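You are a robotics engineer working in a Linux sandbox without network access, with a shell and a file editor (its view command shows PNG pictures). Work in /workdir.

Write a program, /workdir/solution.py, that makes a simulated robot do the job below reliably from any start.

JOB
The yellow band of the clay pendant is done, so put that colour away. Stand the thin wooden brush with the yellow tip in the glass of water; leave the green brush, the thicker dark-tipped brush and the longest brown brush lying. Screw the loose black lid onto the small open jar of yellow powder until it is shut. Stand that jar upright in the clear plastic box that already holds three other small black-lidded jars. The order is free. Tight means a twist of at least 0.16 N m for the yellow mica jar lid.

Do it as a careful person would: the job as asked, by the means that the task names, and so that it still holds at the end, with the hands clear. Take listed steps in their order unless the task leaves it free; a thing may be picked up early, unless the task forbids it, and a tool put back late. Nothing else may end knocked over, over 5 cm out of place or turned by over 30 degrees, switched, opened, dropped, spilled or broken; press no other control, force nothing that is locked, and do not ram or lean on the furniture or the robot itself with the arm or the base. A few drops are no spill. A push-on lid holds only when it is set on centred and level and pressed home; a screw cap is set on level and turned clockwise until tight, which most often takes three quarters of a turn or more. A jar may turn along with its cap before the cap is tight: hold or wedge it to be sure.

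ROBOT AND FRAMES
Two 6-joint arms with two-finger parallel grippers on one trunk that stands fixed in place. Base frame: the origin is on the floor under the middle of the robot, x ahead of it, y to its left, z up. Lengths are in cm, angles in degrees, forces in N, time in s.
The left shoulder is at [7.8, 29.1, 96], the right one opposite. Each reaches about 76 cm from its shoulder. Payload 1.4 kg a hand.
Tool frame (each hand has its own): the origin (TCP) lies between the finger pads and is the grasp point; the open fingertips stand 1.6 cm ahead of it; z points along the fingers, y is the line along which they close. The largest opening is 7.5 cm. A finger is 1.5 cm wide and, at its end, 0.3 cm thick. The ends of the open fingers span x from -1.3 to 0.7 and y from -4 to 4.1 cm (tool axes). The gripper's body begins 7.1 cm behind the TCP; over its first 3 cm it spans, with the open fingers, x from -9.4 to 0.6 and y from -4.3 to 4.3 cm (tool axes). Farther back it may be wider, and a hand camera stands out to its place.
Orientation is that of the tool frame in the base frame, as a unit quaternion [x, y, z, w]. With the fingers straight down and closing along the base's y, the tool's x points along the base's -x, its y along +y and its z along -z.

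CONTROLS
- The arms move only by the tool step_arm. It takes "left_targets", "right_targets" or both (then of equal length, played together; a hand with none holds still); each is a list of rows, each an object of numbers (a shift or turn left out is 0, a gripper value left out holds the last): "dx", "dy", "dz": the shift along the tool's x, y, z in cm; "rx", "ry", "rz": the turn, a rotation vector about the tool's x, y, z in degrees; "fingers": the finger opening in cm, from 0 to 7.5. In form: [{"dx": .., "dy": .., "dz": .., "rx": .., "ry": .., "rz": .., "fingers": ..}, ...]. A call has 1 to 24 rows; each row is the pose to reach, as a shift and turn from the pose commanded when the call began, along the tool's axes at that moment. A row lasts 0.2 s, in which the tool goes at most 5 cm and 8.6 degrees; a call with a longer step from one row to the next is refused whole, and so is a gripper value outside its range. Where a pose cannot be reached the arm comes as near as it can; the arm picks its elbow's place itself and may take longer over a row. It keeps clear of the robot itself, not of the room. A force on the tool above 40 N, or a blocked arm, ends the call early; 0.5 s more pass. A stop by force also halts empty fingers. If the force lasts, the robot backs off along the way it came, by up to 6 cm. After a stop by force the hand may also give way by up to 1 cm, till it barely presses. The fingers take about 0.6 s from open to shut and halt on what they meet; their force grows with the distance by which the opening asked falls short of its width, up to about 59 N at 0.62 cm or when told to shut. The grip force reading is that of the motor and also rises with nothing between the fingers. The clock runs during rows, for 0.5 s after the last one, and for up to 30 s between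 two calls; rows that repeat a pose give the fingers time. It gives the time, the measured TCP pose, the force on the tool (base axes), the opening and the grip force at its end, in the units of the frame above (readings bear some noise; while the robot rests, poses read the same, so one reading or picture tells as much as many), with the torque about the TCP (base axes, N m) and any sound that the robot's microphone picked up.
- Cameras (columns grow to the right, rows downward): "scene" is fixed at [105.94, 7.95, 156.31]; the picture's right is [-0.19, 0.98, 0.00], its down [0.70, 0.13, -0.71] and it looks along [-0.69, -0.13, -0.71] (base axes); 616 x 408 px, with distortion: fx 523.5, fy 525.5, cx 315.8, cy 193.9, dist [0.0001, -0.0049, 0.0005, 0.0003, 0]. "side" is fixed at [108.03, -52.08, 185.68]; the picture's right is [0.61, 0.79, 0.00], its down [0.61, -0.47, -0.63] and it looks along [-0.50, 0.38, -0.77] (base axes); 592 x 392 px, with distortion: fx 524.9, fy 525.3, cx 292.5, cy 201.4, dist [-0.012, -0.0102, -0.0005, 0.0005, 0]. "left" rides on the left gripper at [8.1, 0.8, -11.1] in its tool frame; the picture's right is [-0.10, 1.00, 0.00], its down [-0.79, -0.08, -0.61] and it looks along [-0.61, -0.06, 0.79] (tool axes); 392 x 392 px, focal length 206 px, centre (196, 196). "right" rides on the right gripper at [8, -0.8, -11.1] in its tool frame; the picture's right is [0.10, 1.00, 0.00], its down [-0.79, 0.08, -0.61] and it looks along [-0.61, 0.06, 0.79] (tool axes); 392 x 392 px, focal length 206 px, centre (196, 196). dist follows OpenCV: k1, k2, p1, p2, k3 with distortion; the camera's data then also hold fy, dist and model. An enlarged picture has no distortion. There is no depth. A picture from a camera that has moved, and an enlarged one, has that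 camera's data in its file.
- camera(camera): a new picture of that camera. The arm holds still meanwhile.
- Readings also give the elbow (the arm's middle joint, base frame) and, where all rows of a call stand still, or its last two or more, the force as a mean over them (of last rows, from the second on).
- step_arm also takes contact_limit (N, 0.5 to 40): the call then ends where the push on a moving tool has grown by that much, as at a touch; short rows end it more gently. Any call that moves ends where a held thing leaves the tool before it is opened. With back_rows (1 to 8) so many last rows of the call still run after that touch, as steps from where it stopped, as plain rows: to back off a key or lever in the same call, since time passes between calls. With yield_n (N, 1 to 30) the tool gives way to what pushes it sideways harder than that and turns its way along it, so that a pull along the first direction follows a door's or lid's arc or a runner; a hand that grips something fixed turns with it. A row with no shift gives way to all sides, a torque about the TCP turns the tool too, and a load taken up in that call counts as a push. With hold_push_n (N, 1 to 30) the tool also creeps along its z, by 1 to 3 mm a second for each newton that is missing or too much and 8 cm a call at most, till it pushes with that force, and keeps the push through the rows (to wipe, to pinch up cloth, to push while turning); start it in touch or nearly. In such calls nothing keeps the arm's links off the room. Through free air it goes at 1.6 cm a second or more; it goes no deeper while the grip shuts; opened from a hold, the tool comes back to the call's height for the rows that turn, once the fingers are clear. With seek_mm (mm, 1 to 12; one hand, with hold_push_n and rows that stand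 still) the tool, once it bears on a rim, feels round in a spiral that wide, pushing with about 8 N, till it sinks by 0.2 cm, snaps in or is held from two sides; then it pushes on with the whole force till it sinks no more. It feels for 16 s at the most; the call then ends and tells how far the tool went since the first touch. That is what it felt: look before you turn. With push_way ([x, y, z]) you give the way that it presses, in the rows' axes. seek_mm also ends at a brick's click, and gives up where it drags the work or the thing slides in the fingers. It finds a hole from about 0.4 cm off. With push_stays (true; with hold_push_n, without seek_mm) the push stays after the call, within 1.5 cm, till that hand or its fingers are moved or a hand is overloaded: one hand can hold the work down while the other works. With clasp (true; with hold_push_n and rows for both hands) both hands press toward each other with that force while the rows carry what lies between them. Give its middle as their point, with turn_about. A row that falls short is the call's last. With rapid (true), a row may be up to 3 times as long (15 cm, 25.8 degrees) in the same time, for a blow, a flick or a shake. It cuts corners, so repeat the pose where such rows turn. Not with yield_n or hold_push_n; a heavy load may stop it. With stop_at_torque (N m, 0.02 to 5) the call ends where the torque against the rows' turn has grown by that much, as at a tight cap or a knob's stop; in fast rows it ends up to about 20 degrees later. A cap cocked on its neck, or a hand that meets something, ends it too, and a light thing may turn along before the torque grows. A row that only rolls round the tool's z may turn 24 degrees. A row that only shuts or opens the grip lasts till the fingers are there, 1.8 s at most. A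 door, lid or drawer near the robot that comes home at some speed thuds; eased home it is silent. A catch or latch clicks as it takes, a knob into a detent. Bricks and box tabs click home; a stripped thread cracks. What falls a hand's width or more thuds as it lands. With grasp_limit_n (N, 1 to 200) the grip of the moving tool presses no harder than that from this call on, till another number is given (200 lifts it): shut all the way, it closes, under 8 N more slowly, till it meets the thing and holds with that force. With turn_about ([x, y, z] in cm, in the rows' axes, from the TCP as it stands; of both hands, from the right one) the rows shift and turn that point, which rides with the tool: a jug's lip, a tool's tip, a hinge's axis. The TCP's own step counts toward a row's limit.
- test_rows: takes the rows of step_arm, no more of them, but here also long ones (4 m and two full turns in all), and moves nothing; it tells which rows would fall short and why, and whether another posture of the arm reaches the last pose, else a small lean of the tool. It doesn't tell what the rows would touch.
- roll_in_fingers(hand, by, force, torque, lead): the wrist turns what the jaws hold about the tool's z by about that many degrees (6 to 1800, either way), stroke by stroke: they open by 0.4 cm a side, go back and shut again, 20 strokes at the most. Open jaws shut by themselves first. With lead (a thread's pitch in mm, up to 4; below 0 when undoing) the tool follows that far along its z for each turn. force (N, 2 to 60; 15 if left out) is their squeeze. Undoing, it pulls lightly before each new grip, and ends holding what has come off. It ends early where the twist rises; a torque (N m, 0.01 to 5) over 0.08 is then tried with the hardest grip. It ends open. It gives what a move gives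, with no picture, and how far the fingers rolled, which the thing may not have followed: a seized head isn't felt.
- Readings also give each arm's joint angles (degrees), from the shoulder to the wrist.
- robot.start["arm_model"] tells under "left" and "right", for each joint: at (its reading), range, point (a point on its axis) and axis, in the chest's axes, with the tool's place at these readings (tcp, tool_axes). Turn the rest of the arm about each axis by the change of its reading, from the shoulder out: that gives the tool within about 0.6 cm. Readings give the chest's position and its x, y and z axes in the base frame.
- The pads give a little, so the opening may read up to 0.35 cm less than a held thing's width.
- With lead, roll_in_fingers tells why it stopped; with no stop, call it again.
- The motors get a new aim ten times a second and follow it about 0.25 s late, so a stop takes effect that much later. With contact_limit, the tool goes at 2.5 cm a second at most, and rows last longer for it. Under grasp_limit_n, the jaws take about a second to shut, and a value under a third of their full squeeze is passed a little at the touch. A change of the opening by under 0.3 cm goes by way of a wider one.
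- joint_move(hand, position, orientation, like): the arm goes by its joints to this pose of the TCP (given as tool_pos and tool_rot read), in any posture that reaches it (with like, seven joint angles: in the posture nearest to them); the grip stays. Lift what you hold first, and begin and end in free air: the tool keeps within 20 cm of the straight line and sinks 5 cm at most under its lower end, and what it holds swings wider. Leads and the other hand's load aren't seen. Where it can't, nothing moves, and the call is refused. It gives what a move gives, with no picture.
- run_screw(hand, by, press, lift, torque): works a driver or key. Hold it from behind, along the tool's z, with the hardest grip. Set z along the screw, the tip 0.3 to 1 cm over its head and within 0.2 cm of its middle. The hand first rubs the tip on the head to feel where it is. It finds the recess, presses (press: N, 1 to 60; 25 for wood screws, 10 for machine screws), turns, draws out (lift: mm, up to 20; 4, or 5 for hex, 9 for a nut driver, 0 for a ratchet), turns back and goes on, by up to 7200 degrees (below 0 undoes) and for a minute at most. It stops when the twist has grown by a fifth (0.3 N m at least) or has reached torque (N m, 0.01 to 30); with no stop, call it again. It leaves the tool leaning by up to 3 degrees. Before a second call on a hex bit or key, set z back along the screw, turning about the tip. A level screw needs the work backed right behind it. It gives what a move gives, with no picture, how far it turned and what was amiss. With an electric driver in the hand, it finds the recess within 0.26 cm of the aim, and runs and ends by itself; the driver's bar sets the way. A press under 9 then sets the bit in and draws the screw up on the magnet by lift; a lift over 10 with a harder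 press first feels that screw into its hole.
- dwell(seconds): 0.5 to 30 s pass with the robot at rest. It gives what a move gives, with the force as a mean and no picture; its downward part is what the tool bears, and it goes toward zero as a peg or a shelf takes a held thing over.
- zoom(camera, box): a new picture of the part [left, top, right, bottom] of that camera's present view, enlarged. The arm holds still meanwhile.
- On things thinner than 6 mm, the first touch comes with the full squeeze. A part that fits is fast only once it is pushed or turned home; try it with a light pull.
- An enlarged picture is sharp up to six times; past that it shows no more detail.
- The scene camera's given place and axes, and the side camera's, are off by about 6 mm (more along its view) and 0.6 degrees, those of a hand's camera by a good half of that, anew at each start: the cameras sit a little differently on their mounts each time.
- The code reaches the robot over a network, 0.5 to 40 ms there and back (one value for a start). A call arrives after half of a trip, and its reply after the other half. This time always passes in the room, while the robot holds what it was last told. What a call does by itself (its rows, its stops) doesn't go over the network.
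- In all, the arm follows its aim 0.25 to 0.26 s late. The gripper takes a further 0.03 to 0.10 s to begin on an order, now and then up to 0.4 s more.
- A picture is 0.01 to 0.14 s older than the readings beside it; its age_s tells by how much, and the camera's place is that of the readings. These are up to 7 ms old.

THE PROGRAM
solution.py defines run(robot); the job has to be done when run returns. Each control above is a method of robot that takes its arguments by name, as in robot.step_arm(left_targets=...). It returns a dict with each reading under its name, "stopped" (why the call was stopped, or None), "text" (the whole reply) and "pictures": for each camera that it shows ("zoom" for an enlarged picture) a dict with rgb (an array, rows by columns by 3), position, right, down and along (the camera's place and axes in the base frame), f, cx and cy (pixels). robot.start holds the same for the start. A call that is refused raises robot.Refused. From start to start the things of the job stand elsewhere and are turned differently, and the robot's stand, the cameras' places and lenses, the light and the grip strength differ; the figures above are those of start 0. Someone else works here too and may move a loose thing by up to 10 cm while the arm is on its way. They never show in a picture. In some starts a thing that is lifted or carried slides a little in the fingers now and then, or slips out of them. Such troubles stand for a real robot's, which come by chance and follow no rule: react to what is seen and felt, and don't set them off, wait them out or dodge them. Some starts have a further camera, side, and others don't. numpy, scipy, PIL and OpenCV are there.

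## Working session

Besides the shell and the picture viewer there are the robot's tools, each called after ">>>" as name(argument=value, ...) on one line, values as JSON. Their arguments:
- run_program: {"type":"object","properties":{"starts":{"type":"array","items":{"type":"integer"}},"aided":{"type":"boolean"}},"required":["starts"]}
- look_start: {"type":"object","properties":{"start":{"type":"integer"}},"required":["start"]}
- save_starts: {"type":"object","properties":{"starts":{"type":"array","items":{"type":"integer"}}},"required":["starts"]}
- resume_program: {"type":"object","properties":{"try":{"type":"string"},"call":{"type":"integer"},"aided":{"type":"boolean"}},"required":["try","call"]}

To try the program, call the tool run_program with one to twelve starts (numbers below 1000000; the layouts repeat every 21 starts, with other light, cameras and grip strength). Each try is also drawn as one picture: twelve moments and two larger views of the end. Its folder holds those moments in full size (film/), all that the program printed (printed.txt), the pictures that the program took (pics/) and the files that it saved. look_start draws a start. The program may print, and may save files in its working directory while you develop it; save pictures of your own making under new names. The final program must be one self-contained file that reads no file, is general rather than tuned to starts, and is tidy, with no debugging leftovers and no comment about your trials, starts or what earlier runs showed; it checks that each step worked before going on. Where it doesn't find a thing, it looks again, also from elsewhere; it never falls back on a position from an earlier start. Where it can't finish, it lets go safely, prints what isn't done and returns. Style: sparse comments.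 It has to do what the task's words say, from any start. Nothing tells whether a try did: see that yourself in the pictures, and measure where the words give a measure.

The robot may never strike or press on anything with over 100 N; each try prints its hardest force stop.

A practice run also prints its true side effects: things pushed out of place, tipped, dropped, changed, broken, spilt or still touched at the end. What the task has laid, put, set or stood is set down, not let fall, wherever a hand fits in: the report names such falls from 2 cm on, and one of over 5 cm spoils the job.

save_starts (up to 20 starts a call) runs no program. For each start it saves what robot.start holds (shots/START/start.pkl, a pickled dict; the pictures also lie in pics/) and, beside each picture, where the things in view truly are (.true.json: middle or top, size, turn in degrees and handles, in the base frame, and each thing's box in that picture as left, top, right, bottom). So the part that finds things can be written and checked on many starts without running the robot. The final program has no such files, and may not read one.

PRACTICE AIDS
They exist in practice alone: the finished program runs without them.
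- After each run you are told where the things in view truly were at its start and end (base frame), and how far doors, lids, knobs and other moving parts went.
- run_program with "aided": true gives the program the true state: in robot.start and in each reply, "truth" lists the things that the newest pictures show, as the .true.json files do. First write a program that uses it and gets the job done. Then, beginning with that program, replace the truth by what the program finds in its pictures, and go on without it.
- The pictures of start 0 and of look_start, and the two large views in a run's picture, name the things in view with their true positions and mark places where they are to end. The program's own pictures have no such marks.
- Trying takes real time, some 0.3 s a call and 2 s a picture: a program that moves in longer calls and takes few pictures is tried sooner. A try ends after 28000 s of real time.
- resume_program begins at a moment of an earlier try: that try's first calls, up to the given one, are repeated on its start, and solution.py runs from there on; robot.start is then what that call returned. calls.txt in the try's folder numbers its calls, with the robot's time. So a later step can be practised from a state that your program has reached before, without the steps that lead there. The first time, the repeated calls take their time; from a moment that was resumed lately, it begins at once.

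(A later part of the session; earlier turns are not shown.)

```bash
cd /workdir && cat src/p1_base.py src/p2_arm.py
```

```text
"""Put the yellow colour away: lid onto the jar, jar into the clear box, brush into the water glass.

Lengths are in cm, angles in degrees, all places in the base frame.
"""
import itertools

import cv2
import numpy as np
from scipy.spatial.transform import Rotation

UP = np.array([0.0, 0.0, 1.0])
WORKTOP = 80.0                      # nominal; the survey measures it
AREA = (22.0, 78.0, -46.0, 46.0)    # part of the worktop that is searched: x from, to, y from, to
THREAD_PITCH = 0.33


class Trouble(Exception):
    """A step did not work."""


def turn(vector):
    return Rotation.from_rotvec(vector, degrees=True).as_matrix()


def turn_of(matrix):
    return Rotation.from_matrix(matrix).as_rotvec(degrees=True)


def orthonormal(matrix):
    u, _, v = np.linalg.svd(matrix)
    return u @ v


def unit(v):
    return v / np.linalg.norm(v, axis=-1, keepdims=True)


def heading(angle):
    a = np.radians(angle)
    return np.stack([np.cos(a), np.sin(a), 0 * a], -1)


def bearing(v):
    return float(np.degrees(np.arctan2(v[1], v[0])))


def wrap(angle):
    return (angle + 180) % 360 - 180


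def at_height(p, z):
    return np.array([p[0], p[1], z], float)


def apart(a, b):
    return float(np.hypot(a[0] - b[0], a[1] - b[1]))


def attitude(yaw, tilt=0.0):
    """Fingers down, then swung forward by tilt; forward is the side away from the hand's camera."""
    return turn([0, 0, yaw]) @ turn([0, -tilt, 0]) @ np.diag([-1.0, 1.0, -1.0])


def skew(v):
    return np.cross(np.eye(3), v[..., None, :])


# ---------------------------------------------------------------- arms

class Chain:
    """Kinematics of one arm, as its motors read it and as it truly stands."""

    JOINTS = [0, 1, 3, 4, 5, 6]
    HOME = np.array([0.0, 20, 85, 75, 90, 0])
    # spread of: six joint zeros, wrist sag (2), mounting place, camera place, camera turn
    SPREAD = np.array([0.7, 0.15, 0.15, 4, 3, 3] + [0.15] * 2 + [0.2] * 3 + [0.06] * 3 + [0.3] * 3)

    def __init__(self, start, side):
        model, chest = start["arm_model"][side], np.array(start["chest position"])
        self.zero = np.array(model["at"])[self.JOINTS]
        self.limits = np.array(model["range"])[self.JOINTS]
        self.points = np.array(model["point"])[self.JOINTS] + chest
        self.axes = unit(np.array(model["axis"])[self.JOINTS])
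        self.tcp = np.array(model["tcp"]) + chest
        self.tool = orthonormal(np.array(model["tool_axes"]).T)
        self.set_errors(np.zeros(len(self.SPREAD)))

    def read(self, q):
        """Tool place, axes, Jacobian (per degree) and joint points for these joint angles."""
        R, t, axes, points = np.eye(3), np.zeros(3), [], []
        for axis, point, angle in zip(self.axes, self.points, np.radians(q - self.zero)):
            axes.append(R @ axis)
            points.append(R @ point + t)
            M = cv2.Rodrigues(axis * angle)[0]
            t, R = R @ (point - M @ point) + t, R @ M
        p, axes, points = R @ self.tcp + t, np.array(axes), np.array(points)
        return p, R @ self.tool, np.vstack([np.radians(np.cross(axes, p - points)).T, axes.T]), points

    def _bent(self, q):
        p, _, J, points = self.read(q)
        weight = np.cross(0.62 * points[5] + 0.38 * p - points[3:5], -0.11 * UP)
        sag = (weight * J[3:, 3:5].T).sum(1) * (self.errors[6:8] + [0.4, 0.25])
        return q + self.errors[:6] + np.r_[0, 0, 0, sag, 0]

    def set_errors(self, errors):
        self.errors = errors
        self.shift = self.read(self.HOME)[0] - self.read(self._bent(self.HOME))[0] + errors[8:11] - 0.15 * UP

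    def true(self, q):
        p, R, J, points = self.read(self._bent(q))
        return p + self.shift, R, J, points + self.shift

    def solve(self, p, R, q, model=None):
        """Joint angles for a pose, and their least distance from a limit (negative: out of reach)."""
        q, weight = q.astype(float), np.array([1, 1, 1, 0.4, 0.4, 0.4])
        for _ in range(30):
            here, axes, J, _ = (model or self.true)(q)
            miss = np.r_[p - here, np.degrees(cv2.Rodrigues(R @ axes.T)[0][:, 0])] * weight
            if np.abs(miss).max() < 0.003:
                return q, self.margin(q)
            J = J * weight[:, None]
            step = np.linalg.solve(J.T @ J + 1e-4 * np.eye(6), J.T @ miss)
            q = q + step * min(1, 25 / np.abs(step).max())
        return q, -90.0

    def margin(self, q):
        both = np.array([q, q + self.errors[:6]])
        return float(min((both - self.limits[:, 0]).min(), (self.limits[:, 1] - both).min()))

    def posture(self, p, R):
        """Like solve, from a guess with the elbow up."""
        inward = np.sign(self.axes[0][2])
        azimuth = bearing(p - self.points[0])
        roll = wrap(bearing(np.cross(R[:, 1], UP)) - azimuth)
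        return self.solve(p, R, np.array([inward * azimuth, 35, 75, 60, 90, -inward * roll]))


def eased(length, speed):
    """Fractions of a way that is gone in steps of speed at the most, ever smaller toward its end."""
    steps = [0.04, 0.08, 0.14, 0.24]
    while sum(steps) < length:
        steps.append(min(1.7 * steps[-1], speed))
    return np.cumsum(steps[::-1]) / sum(steps)


class Arm:
    """Moves one hand in true poses, making up for the joints' friction."""

    LAG = np.array([0.18, 0.78, 0.28, 0.25, 0.24, 0.3])
    SAG = np.array([0.0, 0.03, -0.15, 0.12, 0.0, 0.0])

    def __init__(self, robot, side):
        self.robot, self.side = robot, side
        self.chain = Chain(robot.start, side)
        self.take(robot.start)
        self.aim = self.q + self.SAG
        picture = robot.start["pictures"][side]
        p, R = self.chain.read(self.q)[:2]
        self.eye = R.T @ (np.array(picture["position"]) - p)
        self.eye_axes = R.T @ camera_axes(picture)

    def take(self, reply):
        side = self.side
        rough = np.array(reply[side + "_joint angles"], float)[Chain.JOINTS]
        p, R, J, _ = self.chain.read(rough)
        weight = np.array([5, 5, 5, 0.3, 0.3, 0.3])
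        miss = np.r_[reply[side + "_tool_pos"] - p, turn_of(Rotation.from_quat(reply[side + "_tool_rot"]).as_matrix() @ R.T)]
        J = J * weight[:, None]
        self.q = rough + np.linalg.solve(J.T @ J + 0.2 * np.eye(6), J.T @ (miss * weight))
        self.gap = reply[side + "_finger_gap"]
        self.force = np.array(reply.get(side + "_mean force", reply[side + "_force"]), float)
        self.torque = np.array(reply[side + "_wrist_torque"], float)
        self.stopped = reply["stopped"]

    @property
    def p(self):
        return self.chain.true(self.q)[0]

    @property
    def R(self):
        return self.chain.true(self.q)[1]

    def _rows_between(self, a, b):
        (p0, R0), (p1, R1) = self.chain.read(a)[:2], self.chain.read(b)[:2]
        return int(max(np.linalg.norm(p1 - p0) / 4.2, np.linalg.norm(turn_of(R0.T @ R1)) / 8.0)) + 1

    def command(self, aims, fingers=None, **options):
        """Play joint aims as rows; returns whether they ran to their end."""
        aims = [q for a, b in zip([self.aim] + aims, aims) for q in np.linspace(a, b, self._rows_between(a, b) + 1)[1:]]
        for first in range(0, len(aims), 24):
            p0, R0 = self.chain.read(self.aim)[:2]
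            rows = []
            for q in aims[first:first + 24]:
                p, R = self.chain.read(q)[:2]
                values = np.r_[R0.T @ (p - p0), turn_of(R0.T @ R)]
                rows.append(dict(zip(("dx", "dy", "dz", "rx", "ry", "rz"), map(float, values))))
                if fingers is not None:
                    rows[-1]["fingers"] = float(fingers)
            self.take(self.robot.step_arm(**{self.side + "_targets": rows}, **options))
            lag = np.clip(q - self.q - self.SAG, -self.LAG - 0.3, self.LAG + 0.3)
            self.aim = self.q + self.SAG + (0 if self.stopped or "hold_push_n" in options else lag)
            if self.stopped:
                return False
        return True

    def follow(self, postures, fingers=None, **options):
        """Run through postures, each joint's aim leading it by its friction lag."""
        lag, last, aims = self.aim - self.q - self.SAG, self.q, []
        wanted = 0 * lag
        for k, q in enumerate(postures):
            ahead = postures[min(k + 3, len(postures) - 1)] - last
            wanted = np.where(np.abs(ahead) > 0.06, np.sign(ahead) * self.LAG, wanted)
            lag = lag + np.clip(wanted - lag, -0.7 * self.LAG, 0.7 * self.LAG)
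            aims.append(q + lag + self.SAG)
            last = q
        return self.command(aims, fingers, **options)

    def trim(self, p, R, within):
        """Correct the hand's place; the shoulder, which sticks most, is spared where that tilts the hand little."""
        weight = np.array([1, 1, 1, 0.1, 0.1, 0.1])
        for _ in range(8):
            here, axes, J, _ = self.chain.true(self.q)
            miss = np.r_[p - here, turn_of(R @ axes.T)]
            if np.linalg.norm(miss[:3]) < within and np.linalg.norm(miss[3:]) < 1.5:
                return
            step = np.linalg.lstsq(J * weight[:, None] * [1, 0, 1, 1, 1, 1], miss * weight, rcond=None)[0]
            if np.linalg.norm((miss - J @ step)[3:]) > 1.0:
                step = np.linalg.solve(J.T @ J + 1e-4 * np.eye(6), J.T @ miss)
            if not self.follow([self.q + s * step for s in (0.3, 0.6, 0.8, 0.9)]):
                raise Trouble(f"the {self.side} hand was stopped: {self.stopped}")

    def line(self, p, R, speed):
        """Postures along the straight way to a pose, slowing at its end; speed is in cm a row."""
        p0, R0 = self.p, self.R
        swing = turn_of(R0.T @ R)
        postures, q = [], self.q
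        for s in eased(max(np.linalg.norm(p - p0), np.linalg.norm(swing) * max(speed / 6.5, 0.25)), speed):
            q, margin = self.chain.solve(p0 + s * (p - p0), R0 @ turn(s * swing), q)
            if margin < min(0.5, self.chain.margin(self.q) - 0.5):
                raise Trouble(f"the {self.side} hand cannot reach {np.round(p, 1)}")
            postures.append(q)
        return postures

    def move(self, p, R=None, fingers=None, speed=2.0, within=None):
        """Go straight to a pose; with within (cm), correct until the hand is that near."""
        R = self.R if R is None else R
        if not self.follow(self.line(p, R, speed), fingers):
            raise Trouble(f"the {self.side} hand was stopped: {self.stopped}")
        if within:
            self.trim(p, R, within)

    def swing(self, p, R, fingers=None):
        """Go to a pose in free air by turning the joints evenly."""
        goal, margin = self.chain.posture(p, R)
        if margin < 0.5:
            raise Trouble(f"the {self.side} hand cannot reach {np.round(p, 1)}")
        poses = [self.chain.read(q)[:2] for q in np.linspace(self.q, goal, 13)]
        steps = [max(np.linalg.norm(b[0] - a[0]) / 3.2, np.linalg.norm(turn_of(a[1].T @ b[1])) / 6.5)
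                 for a, b in zip(poses, poses[1:])]
        postures = np.linspace(self.q, goal, int(np.ceil(12 * max(steps))) + 1)[1:]
        if len(postures) and not self.follow(list(postures), fingers):
            raise Trouble(f"the {self.side} hand was stopped: {self.stopped}")

    def screw(self, p, R, point, angle, step=7.0, **options):
        """Turn the hand clockwise from the pose p, R about its z through point; returns the angle that it went."""
        axis, postures, q = -R[:, 2], [], self.q
        for a in np.linspace(0, angle, int(np.ceil(abs(angle) / step)) + 1)[1:]:
            M = turn(-a * axis)
            q, margin = self.chain.solve(point + M @ (p - point) - a / 360 * THREAD_PITCH * axis, M @ R, q)
            if margin < 1:
                break
            postures.append(q)
        if postures:
            self.follow(postures, **options)
        went = np.degrees(np.arctan2(np.cross(self.R[:, 1], R[:, 1]) @ axis, self.R[:, 1] @ R[:, 1]))
        return angle / 2 + wrap(went - angle / 2)

    def reaches(self, p, R):
        return apart(p, self.chain.points[0]) < 75 and self.chain.posture(p, R)[1] > 2.5

    def leaning(self, p, R):
        """R, leant away from the shoulder no more than it takes to reach p."""
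        axis = unit(np.cross(p - self.chain.points[0], UP))
        for tilt in range(0, 62, 2):
            if self.reaches(p, turn(tilt * axis) @ R):
                return turn(tilt * axis) @ R
        raise Trouble(f"the {self.side} hand cannot reach {np.round(p, 1)}")

    def grip(self, fingers, force=None):
        options = {} if force is None else {"grasp_limit_n": force}
        self.command([self.aim] * 2, fingers, **options)

    def relax(self):
        """Take back what the command presses with."""
        self.command([self.q + self.SAG] * 2)

    def rest(self, seconds=0.5):
        self.take(self.robot.dwell(seconds=seconds))

    def mount(self, view):
        """Give a picture of this hand the camera's true place."""
        p, R = self.chain.true(view.q)[:2]
        view.C = p + R @ (self.eye + self.chain.errors[11:14])
        view.R = R @ turn(self.chain.errors[14:17]) @ self.eye_axes
        view.tool = p, R

    def look(self, box=None):
        if box is None:
            picture = self.robot.camera(camera=self.side)["pictures"][self.side]
        else:
            picture = self.robot.zoom(camera=self.side, box=[int(b) for b in box])["pictures"]["zoom"]
        view = View(picture)
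        view.q, view.arm = self.q, self
        self.mount(view)
        view.hide_gripper(self.gap)
        return view

    def look_at(self, point, radius):
        """An enlarged picture of a ball of that radius."""
        view = View(self.robot.start["pictures"][self.side])
        view.q = self.q
        self.mount(view)
        return self.look(view.box_around(point, radius))
```

```bash
cd /workdir && cat src/p3_view.py src/p4_find.py src/p5_room.py
```

```text
# ---------------------------------------------------------------- pictures

def camera_axes(picture):
    return orthonormal(np.array([picture["right"], picture["down"], picture["along"]], float).T)


class View:
    """A picture with its pinhole camera; mask marks the pixels that show the room."""

    def __init__(self, picture):
        self.rgb = np.asarray(picture["rgb"], np.uint8)
        self.C, self.R = np.array(picture["position"], float), camera_axes(picture)
        self.f, self.c = float(picture["f"]), np.array([picture["cx"], picture["cy"]]) - 0.5
        self.mask = np.full(self.rgb.shape[:2], 255, np.uint8)
        self.arm = None

    def pixel(self, points):
        x = (np.asarray(points, float) - self.C) @ self.R
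        return x[..., :2] / np.maximum(x[..., 2:], 1e-2) * self.f + self.c

    def ray(self, pixels):
        n = (np.asarray(pixels, float) - self.c) / self.f
        return np.concatenate([n, np.ones_like(n[..., :1])], -1) @ self.R.T

    def on_level(self, pixels, z):
        ray = self.ray(pixels)
        return self.C + ray * ((z - self.C[2]) / ray[..., 2])[..., None]

    def scale(self, point):
        """Pixels to the cm at a point."""
        return self.f / max((point - self.C) @ self.R[:, 2], 1.0)

    def sample(self, image, pixels):
        flat = np.clip(pixels, -9, 3e4).astype(np.float32).reshape(-1, pixels.shape[-2], 2)
        values = cv2.remap(image, flat[..., 0], flat[..., 1], cv2.INTER_LINEAR)
        return values.reshape(pixels.shape[:-1] + image.shape[2:])

    def shows(self, pixels):
        return self.sample(self.mask, pixels) > 250

    def box_around(self, point, radius):
        size = np.array(self.rgb.shape[1::-1], float)
        reach = np.ptp(self.pixel(point + radius * np.vstack([np.eye(3), -np.eye(3)])), axis=0)
        span = size * np.clip((reach / size).max(), 1 / 6, 1)
        corner = np.clip(self.pixel(point) - span / 2, 0, size - span)
        return [int(v) for v in np.r_[corner, corner + span]]

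    def hide(self, points):
        outline = cv2.convexHull(np.clip(self.pixel(points), -9000, 9000).astype(np.int32))
        cv2.fillConvexPoly(self.mask, outline, 0)

    def hide_gripper(self, gap):
        p, R = self.tool
        finger = np.array([(0.8, -0.12, 1.72), (0.8, 0.5, 1.72), (-0.2, -0.12, 1.72), (0.9, 2.9, -6), (0.9, -0.12, -6),
                           (-9, -0.12, -6), (-9, 2.9, -6)]) + [0, gap / 2, 0]
        body = np.array(list(itertools.product((-10, 0.6), (-7, 7), (-5.5, -12))))
        for part in (finger, finger * [1, -1, 1], body):
            self.hide(part @ R.T + p)

    def top(self, z, grid):
        """The picture laid onto the level z, and where it is valid."""
        onto = np.array([[0, 1 / grid.res, grid.x], [1 / grid.res, 0, grid.y], [0, 0, z]]) - np.outer(self.C, UP)
        H = np.array([[self.f, 0, self.c[0]], [0, self.f, self.c[1]], [0, 0, 1]]) @ self.R.T @ onto
        size = grid.shape[::-1]
        rgb = cv2.warpPerspective(self.rgb, H, size, flags=cv2.INTER_CUBIC | cv2.WARP_INVERSE_MAP,
                                  borderMode=cv2.BORDER_REPLICATE)
        valid = cv2.warpPerspective(self.mask, H, size, flags=cv2.INTER_NEAREST | cv2.WARP_INVERSE_MAP) > 0
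        depth = H[2, 0] * np.arange(size[0]) + H[2, 1] * np.arange(size[1])[:, None] + H[2, 2]
        return rgb, valid & (depth > 1) & (self.f ** 2 * (self.C[2] - z) > 12 * depth ** 3)


class Grid:
    """A raster over the worktop: rows run along x, columns along y, res cells to the cm."""

    def __init__(self, res, area=AREA):
        self.res, self.x, self.y = res, area[0], area[2]
        self.shape = int((area[1] - area[0]) * res) + 1, int((area[3] - area[2]) * res) + 1

    @classmethod
    def around(cls, p, radius, res):
        return cls(res, (p[0] - radius, p[0] + radius, p[1] - radius, p[1] + radius))

    def place(self, row, column, z):
        row, column = np.broadcast_arrays(row, column)
        return np.stack([self.x + row / self.res, self.y + column / self.res, np.full(row.shape, float(z))], -1)

    def places(self, z):
        return self.place(np.arange(self.shape[0])[:, None], np.arange(self.shape[1]), z)

    def sample(self, image, points):
        cells = ((points[..., :2] - [self.x, self.y]) * self.res).astype(np.float32).reshape(-1, points.shape[-2], 2)
        values = cv2.remap(image, cells[..., 1], cells[..., 0], cv2.INTER_LINEAR)
        return values.reshape(points.shape[:-1] + image.shape[2:])


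class Overhead:
    """The fixed scene camera; its enlarged pictures are joined into one sharp view."""

    def __init__(self, robot):
        self.robot = robot
        given = View(robot.start["pictures"]["scene"])
        self.C, self.R = given.C, given.R

    def look(self, area=AREA, detail=18.0, height=8.0):
        whole = self.robot.camera(camera="scene")["pictures"]["scene"]
        view = View(whole)
        view.C, view.R = self.C, self.R
        size = np.array(view.rgb.shape[1::-1])
        spots = np.concatenate([Grid(1, area).places(z).reshape(-1, 3) for z in (WORKTOP, WORKTOP + height)])
        zoom = np.clip(detail / view.scale(spots.mean(0)), 1.5, 6)
        spots = np.clip(view.pixel(spots), 0, size - 1)
        tile = (size / zoom).astype(int)
        first = np.minimum(spots.min(0), size - tile)
        last = np.maximum(spots.max(0) - tile, first)
        counts = np.ceil((last - first) / (tile - 5)).astype(int) + 1
        tiles = []
        for corner in itertools.product(*(np.linspace(a, b, n).astype(int) for a, b, n in zip(first, last, counts))):
            if ((spots >= corner) & (spots <= corner + tile)).all(1).any():
                box = [int(v) for v in np.r_[corner, corner + tile]]
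                tiles.append(View(self.robot.zoom(camera="scene", box=box)["pictures"]["zoom"]))
        self._join(view, tiles, whole.get("fy", whole["f"]))
        return view

    def look_at(self, p, radius, detail=24.0, height=5.0):
        return self.look((p[0] - radius, p[0] + radius, p[1] - radius, p[1] + radius), detail, height)

    @staticmethod
    def _join(view, tiles, fy):
        f = tiles[0].f
        c = np.max([t.c * f / t.f for t in tiles], 0)
        size = tuple(int(v) for v in c + np.max([(t.rgb.shape[1::-1] - t.c) * f / t.f for t in tiles], 0))

        def lay(image, focal, centre, **options):
            k = f / np.asarray(focal)
            return cv2.warpAffine(image, np.c_[np.diag(k), c - k * centre], size, **options).astype(np.float32)

        whole = lay(view.rgb, (view.f, fy), view.c).max(2)
        total, weight = np.zeros(size[::-1] + (3,), np.float32), np.zeros(size[::-1], np.float32)
        for t in tiles:
            rgb = lay(t.rgb, (t.f, t.f), t.c, flags=cv2.INTER_CUBIC, borderMode=cv2.BORDER_REPLICATE)
            inner = cv2.distanceTransform(np.pad(t.mask[1:-1, 1:-1], 1), cv2.DIST_C, 3)
            inner, bright = lay(inner, (t.f, t.f), t.c) ** 3, rgb.max(2)
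            both = (inner > 1) & (bright > 20) & (bright < 240) & (whole < 240)
            gain = np.median(whole[both] / bright[both]) if both.any() else 1.0
            total += rgb * (gain * inner)[..., None]
            weight += inner
        view.rgb = np.clip(total / np.maximum(weight, 1e-6)[..., None], 0, 255).astype(np.uint8)
        view.mask, view.f, view.c = np.uint8(weight > 0) * 255, f, c


# ---------------------------------------------------------------- calibration

def place_camera(arm, views):
    """Measure where the hand's camera sits, from its open fingertips, which stay dark in all these views."""
    view, (p, R) = views[0], views[0].tool
    bright = np.sort([v.rgb.max(2) for v in views], 0)[-2].astype(np.float32)
    across, along = np.meshgrid(np.arange(-1.3, 1.3, 0.01), np.arange(-2, 1.6, 0.01))
    apex, spread, slopes = np.array([0.63, 0.0, 1.48]), arm.gap + 0.34, []
    for side in (-1, 1):
        plane = apex + np.stack([0.8 * along, side * spread / 2 + across, 0.6 * along], -1)
        patch = view.sample(bright, view.pixel(plane @ R.T + p))
        dark = patch < (np.percentile(patch[:60], 15) + np.median(patch[240:])) / 2
        labels = cv2.connectedComponents(np.uint8(dark))[1]
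        finger = labels == np.bincount(labels[:30][dark[:30]]).argmax()
        end = np.flatnonzero(finger.sum(1) > 8).max()
        rows = slice(max(end - 15, 0), end + 1)
        ray = np.array([plane[end, 0, 0], plane[rows, :, 1][finger[rows]].mean(), plane[end, 0, 2]]) - R.T @ (view.C - p)
        slopes.append(ray / ray[2])
    eye = apex - np.mean(slopes, 0) * spread / (slopes[1][1] - slopes[0][1])
    if np.linalg.norm(eye - arm.eye) > 1.8 or abs(slopes[1][0] - slopes[0][0]) > 0.012:
        return False
    arm.eye = eye
    return True


def features(view):
    grid = Grid(12)
    rgb, valid = view.top(WORKTOP + 0.7, grid)
    valid = cv2.erode(np.uint8(valid), np.ones((9, 9), np.uint8))
    x, y, w, h = cv2.boundingRect(valid)
    if min(w, h) < 30:
        return None
    sift = cv2.SIFT_create(nfeatures=2500, contrastThreshold=0.012, edgeThreshold=12, enable_precise_upscale=True)
    keys, looks = sift.detectAndCompute(cv2.cvtColor(rgb[y:y + h, x:x + w], cv2.COLOR_RGB2GRAY), valid[y:y + h, x:x + w])
    if len(keys) < 10:
        return None
    cells = np.array([k.pt for k in keys]) + [x, y]
    places = grid.place(cells[:, 1], cells[:, 0], WORKTOP + 0.7)
    return {"place": places, "ray": (view.pixel(places) - view.c) / view.f,
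            "look": np.sqrt(looks / np.maximum(looks.sum(1, keepdims=True), 1)),
            "angle": np.array([k.angle for k in keys]), "size": np.array([k.size for k in keys])}


def matches(a, b, reach):
    likeness = a["look"] @ b["look"].T
    for axis in (0, 1):
        likeness[np.abs(a["place"][:, axis, None] - b["place"][:, axis]) > reach] = 0
    i, j = np.arange(len(likeness)), likeness.argmax(1)
    best, mutual = likeness[i, j], likeness.argmax(0)[j] == i
    likeness[i, j] = 0
    good = (mutual & (1 - best < 0.6 * (1 - np.maximum(likeness.max(1), 0.7)))
            & (np.abs(wrap(a["angle"] - b["angle"][j])) < 25) & (np.abs(np.log(a["size"] / b["size"][j])) < 0.45))
    i, j = i[good], j[good]
    if len(i) >= 8:
        agree = cv2.findHomography(a["place"][i, :2], b["place"][j, :2], cv2.RANSAC, 2.0)[1]
        if agree is not None and agree.sum() >= 7:
            return zip(i[agree[:, 0] > 0], j[agree[:, 0] > 0])
    return []


def landmarks(views, reach):
    """Spots seen in several views: their rough places, and per sighting the view, the spot and the ray."""
    found, parent = [features(v) for v in views], {}

    def root(node):
        while parent.setdefault(node, node) != node:
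            node = parent[node]
        return node

    for a, b in itertools.combinations([k for k, f in enumerate(found) if f], 2):
        for i, j in matches(found[a], found[b], reach):
            parent[root((a, i))] = root((b, j))
    tracks, places, sightings = {}, [], []
    for node in list(parent):
        tracks.setdefault(root(node), []).append(node)
    for track in tracks.values():
        seen = {v for v, _ in track}
        if len(seen) == len(track) and (len(track) > 2 or 0 in seen):
            sightings += [(v, len(places), *found[v]["ray"][i]) for v, i in track]
            places.append(np.mean([found[v]["place"][i] for v, i in track], 0))
    if len(places) < 40:
        raise Trouble("the cameras see too little in common")
    sightings = np.array(sightings)
    return np.array(places), sightings[:, 0].astype(int), sightings[:, 1].astype(int), sightings[:, 2:]


def calibrate(views, arms, given, reach):
    """Bundle adjustment of the arms' errors and the scene camera (views[0], nominally at given).

    Returns the places of the landmarks that the scene camera confirms, and each view's count of good sightings.
    """
    X, of_view, of_spot, rays = landmarks(views, reach)
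    n, m = len(views), len(Chain.SPREAD)
    own = m * len(arms)
    spread = np.r_[np.tile(Chain.SPREAD, len(arms)), [0.45] * 6, ([0.07] * 3 + [0.15] * 3) * (n - 1)]
    state = np.r_[np.concatenate([arm.chain.errors for arm in arms]), np.zeros(6 * n)]
    state[own:own + 6] = np.r_[views[0].C - given.C, turn_of(views[0].R @ given.R.T)]

    def cameras(state):
        for k, arm in enumerate(arms):
            arm.chain.set_errors(state[k * m:(k + 1) * m].copy())
        views[0].C, views[0].R = given.C, given.R
        for view in views[1:]:
            view.arm.mount(view)
        extra = state[own:].reshape(n, 6)
        return np.array([v.C for v in views]) + extra[:, :3], turn(extra[:, 3:]) @ np.array([v.R for v in views])

    C, R = cameras(state)
    D = np.c_[np.zeros((6 * n, own)), np.eye(6 * n)]
    for k in range(own):
        C1, R1 = cameras(state + 0.1 * (np.arange(len(state)) == k))
        D[:, k] = np.c_[C1 - C, turn_of(R1 @ R.transpose(0, 2, 1))].ravel() / 0.1
    for step in range(24):
        C, R = cameras(state)
        sight = X[of_spot] - C[of_view]
        x = np.einsum("nji,nj->ni", R[of_view], sight)
        gain = np.linalg.norm(sight, axis=1)[:, None] / 0.04
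        miss = (x[:, :2] / x[:, 2:] - rays) * gain
        J = np.concatenate([np.broadcast_to(np.eye(2), (len(x), 2, 2)), -x[:, :2, None] / x[:, 2:, None]], 2)
        J_spot = (J * (gain / x[:, 2:])[..., None]) @ R[of_view].transpose(0, 2, 1)
        J_view = np.concatenate([-J_spot, np.radians(J_spot @ skew(sight))], 2)
        slack = max(1.0, 4 * reach * 0.75 ** step)
        weight = (1 / (slack + (miss ** 2).sum(1) / slack) ** 2)[:, None, None]
        W_view, W_spot = weight * J_view.transpose(0, 2, 1), weight * J_spot.transpose(0, 2, 1)
        H, g = np.zeros((n, n, 6, 6)), np.zeros((n, 6))
        V, h = np.tile(1e-3 * np.eye(3), (len(X), 1, 1)), np.zeros((len(X), 3))
        np.add.at(H, (of_view, of_view), W_view @ J_view)
        np.add.at(g, of_view, (W_view @ miss[..., None])[..., 0])
        np.add.at(V, of_spot, W_spot @ J_spot)
        np.add.at(h, of_spot, (W_spot @ miss[..., None])[..., 0])
        rise = X[:, 2] - np.median(X[:, 2])
        V[:, 2, 2] += 0.02 / (1 + rise ** 2)
        h[:, 2] += 0.02 * rise / (1 + rise ** 2)
        B = np.zeros((len(X), n, 6, 3))
        B[of_spot, of_view] = W_view @ J_spot
        B, V = B.reshape(len(X), 6 * n, 3), np.linalg.inv(V)
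        BV, B = (M.transpose(1, 0, 2).reshape(6 * n, -1) for M in (B @ V, B))
        H = H.transpose(0, 2, 1, 3).reshape(6 * n, 6 * n) - BV @ B.T
        change = -np.linalg.solve(D.T @ H @ D + np.diag(spread ** -2.0), D.T @ (g.ravel() - BV @ h.ravel()) + state / spread ** 2)
        state = state + change
        X = X - (V @ (h + (B.T @ D @ change).reshape(-1, 3))[..., None])[..., 0]
    for view, place, axes in zip(views, *cameras(state)):
        view.C, view.R = place, axes
    good = (miss ** 2).sum(1) < 6
    support = np.bincount(of_spot[good], minlength=len(X))
    confirmed = [s for s in of_spot[good & (of_view == 0)] if support[s] > 1]
    return X[confirmed], np.bincount(of_view[good], minlength=n)


# ---------------------------------------------------------------- outlines

def tones(view):
    """The picture on a scale on which dark and bright edges count alike."""
    if not hasattr(view, "tones"):
        view.tones = cv2.GaussianBlur(np.log(view.rgb.astype(np.float32) + 12), (0, 0), 0.7)
    return view.tones


def contrast(view, points, tangents, shifts, width):
    """How strong an edge the picture has along a curve, for each of the curve's shifts; and the part in view."""
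    here = view.pixel(points)
    along = unit(view.pixel(points + 0.01 * tangents) - here)
    across = along[:, ::-1] * [1, -1] * max(width * view.scale(points.mean(0)), 0.9)
    pixels = view.pixel(points + shifts[:, None])
    step = np.linalg.norm(view.sample(tones(view), pixels + across) - view.sample(tones(view), pixels - across), axis=-1)
    seen = view.shows(pixels)
    return (seen * step / (step + 0.5)).sum(1), seen.sum(1)


def ring(centre, radius, count=60, axes=np.eye(3)):
    angles = np.arange(count) * 360 / count
    return centre + radius * heading(angles) @ axes.T, heading(angles + 90) @ axes.T


def cylinder(view, top, radius, height, axes=np.eye(3), lid=True):
    """The edges that a view has of a cylinder: the upper rim (if lid), the near lower rim and both sides."""
    points, tangents = ring(top, radius, 60, axes)
    facing = ((points - top) * (view.C - points)).sum(1) > 0
    drop = -height * axes[:, 2]
    sides = points[facing != np.roll(facing, 1)]
    sides = np.concatenate([sides + s * drop for s in np.linspace(0.1, 0.9, 5)])
    return (np.concatenate([points[:60 * lid], points[facing] + drop, sides]),
            np.concatenate([tangents[:60 * lid], tangents[facing], np.tile(drop, (len(sides), 1))]))


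def fit(view, edges, place, reach, depth=0.5):
    """Move place, by reach across the view and depth along it, until edges(place) lie best on the picture's edges."""
    along = unit(place - view.C)
    across = unit(np.cross(along, view.R[:, 1]))
    ways = np.array([across, np.cross(along, across), along])
    for step in (0.08, 0.025):
        steps = [np.arange(-int(r / s), int(r / s) + 1) * s for r, s in ((reach, step), (reach, step), (depth, 2.5 * step))]
        shifts = np.stack(np.meshgrid(*steps), -1).reshape(-1, 3) @ ways
        total, count = contrast(view, *edges(view, place), shifts, 0.7 * step + 0.02)
        score = total / np.maximum(count, 0.7 * count.max() + 1)
        place, reach, depth = place + shifts[score.argmax()], 0.11, min(depth, 0.26)
    return place, float(score.max())


LID_RADIUS, LID_HEIGHT = 1.77, 1.45
JAR_RADIUS, JAR_HEIGHT, NECK_RADIUS = 1.73, 3.3, 1.56


def lid_edges(view, top, axes=np.eye(3)):
    return cylinder(view, top, LID_RADIUS, LID_HEIGHT, axes)


def jar_edges(view, top):
    parts = [ring(top, NECK_RADIUS), ring(top, 1.4), cylinder(view, top - 1.4 * UP, JAR_RADIUS, JAR_HEIGHT - 1.55, lid=False)]
    return [np.concatenate(p) for p in zip(*parts)]


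def foot_edges(view, foot, axes):
    return cylinder(view, foot, JAR_RADIUS, 1.8, axes * [1, 1, 1])


CLOSED_HEIGHT = 3.62
GLASS_RADIUS, GLASS_HEIGHT, GLASS_DEPTH = 3.4, 7.6, 7.0
BOX_HEIGHT = 3.0
BRUSH_RISE = 59
APEX = np.array([0.63, 0, 1.48])
RADIUS = {"lid": LID_RADIUS, "jar": LID_RADIUS, "glass": GLASS_RADIUS}
HEIGHT = {"lid": LID_HEIGHT, "jar": JAR_HEIGHT, "glass": GLASS_HEIGHT}
# ---------------------------------------------------------------- obstacles

def hand_points(gap):
    """Points all over a hand with that opening, in its tool frame."""
    t, across, outer, side = (a.ravel() for a in np.meshgrid([0, 0.08, 0.18, 0.3, 0.45, 0.6, 0.8, 1], [0, 0.5, 1], [0, 1], [-1, 1]))
    fingers = np.stack([0.63 - 9.6 * t * across, side * (gap / 2 + outer * (0.3 + 2.6 * t)), 1.6 - 7.6 * t], -1)
    body = list(itertools.product((0.6, -4.4, -9.4), (-5.5, -2.7, 0, 2.7, 5.5), (-7.1, -10)))
    camera = list(itertools.product((3, 5, 6.7, 8.1, 9.5), (-2, 0, 2), (-9.7, -11.1, -12.5)))
    return np.concatenate([fingers, body, camera])


class Post:
    """What stands within radius of a level line or point, up to its height."""

    def __init__(self, ends, radius):
        self.ends, self.radius = np.reshape(ends, (-1, 3)), radius

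    def clearance(self, points):
        way, offsets = (self.ends[-1] - self.ends[0])[:2], points[:, :2] - self.ends[0, :2]
        along = np.clip(offsets @ way / (way @ way + 1e-9), 0, 1)
        beside = np.linalg.norm(offsets - along[:, None] * way, axis=1) - self.radius
        return np.hypot(np.maximum(beside, 0), np.maximum(points[:, 2] - self.ends[0, 2], 0)).min()


class Relief:
    """How high things stand on the worktop, from the levels at which the views agree."""

    STEP = 0.4

    def __init__(self, views, level):
        self.grid, self.level = Grid(5), level
        rises = np.arange(26) * self.STEP
        agreement = np.array([self._agreement(views, level + rise) for rise in rises])
        sure = agreement.max(0) > 0.2
        self.height = np.where(sure, rises[agreement.argmax(0)], 0).astype(np.float32)
        flat = cv2.morphologyEx(np.uint8(agreement[0] > np.maximum(agreement[2:].max(0), 0.25)), cv2.MORPH_OPEN, np.ones((3, 3)))
        self.worktop = cv2.fillConvexPoly(0 * flat, cv2.convexHull(cv2.findNonZero(flat)), 1)
        self.posts = {}
        self._layers = None

    def _agreement(self, views, z):
        total = np.zeros(self.grid.shape + (3,), np.float32)
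        own, count = np.zeros((2,) + self.grid.shape, np.float32)
        for view in views:
            rgb, valid = view.top(z, self.grid)
            detail = cv2.GaussianBlur(np.log(rgb.astype(np.float32) + 12), (0, 0), 0.7)
            detail -= cv2.GaussianBlur(detail, (0, 0), 2.0)
            valid = cv2.erode(np.uint8(valid), np.ones((5, 5)))
            detail *= (valid / np.sqrt(cv2.GaussianBlur((detail ** 2).sum(2), (0, 0), 1.7) + 0.03 ** 2))[..., None]
            total += detail
            own += (detail ** 2).sum(2)
            count += valid
        return cv2.GaussianBlur(((total ** 2).sum(2) - own) / (count * (count - 1) + 6), (0, 0), 1.7)

    def paint(self, points, width, height):
        cells = np.round((np.reshape(points, (-1, 3))[:, 1::-1] - [self.grid.y, self.grid.x]) * self.grid.res).astype(np.int32)
        cv2.polylines(self.height, [np.repeat(cells, 2, 0)], True, height, int(width * self.grid.res))
        self._layers = None

    def add(self, name, post):
        self.paint(post.ends, 2 * post.radius + 2, 0)
        self.posts[name] = post

    def crowding(self, points, but=()):
        """A cost for how near these points come to things; posts are the things whose shape is known."""
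        if self._layers is None:
            self._layers = np.array([cv2.GaussianBlur(np.float32(self.height > 0.75 * rise + 0.1), (0, 0), (0.25 + 0.12 * rise) * self.grid.res)
                                     for rise in np.arange(36) * self.STEP])
        cells = np.c_[(points[:, 2] - self.level) / self.STEP, (points[:, :2] - [self.grid.x, self.grid.y]) * self.grid.res]
        cost = self._layers[tuple(np.clip(np.round(cells).astype(int), 0, np.array(self._layers.shape) - 1).T)].sum()
        return float(cost) + sum(100 * np.exp(-post.clearance(points) / 0.4) for name, post in self.posts.items() if name not in but)

    def free_spots(self, radius):
        """Places with no raised thing within radius, well inside the worktop."""
        room = cv2.distanceTransform(np.pad(self.worktop & (self.height < 0.5), 1), cv2.DIST_L2, 5)[1:-1, 1:-1] / self.grid.res
        inside = cv2.distanceTransform(np.pad(self.worktop, 1), cv2.DIST_L2, 5)[1:-1, 1:-1] / self.grid.res
        spots = self.grid.places(self.level)[::4, ::4][((room > radius) & (inside > 3.5))[::4, ::4]]
        return [s for s in spots if all(post.clearance(s[None]) > radius + 0.5 for post in self.posts.values())]
```

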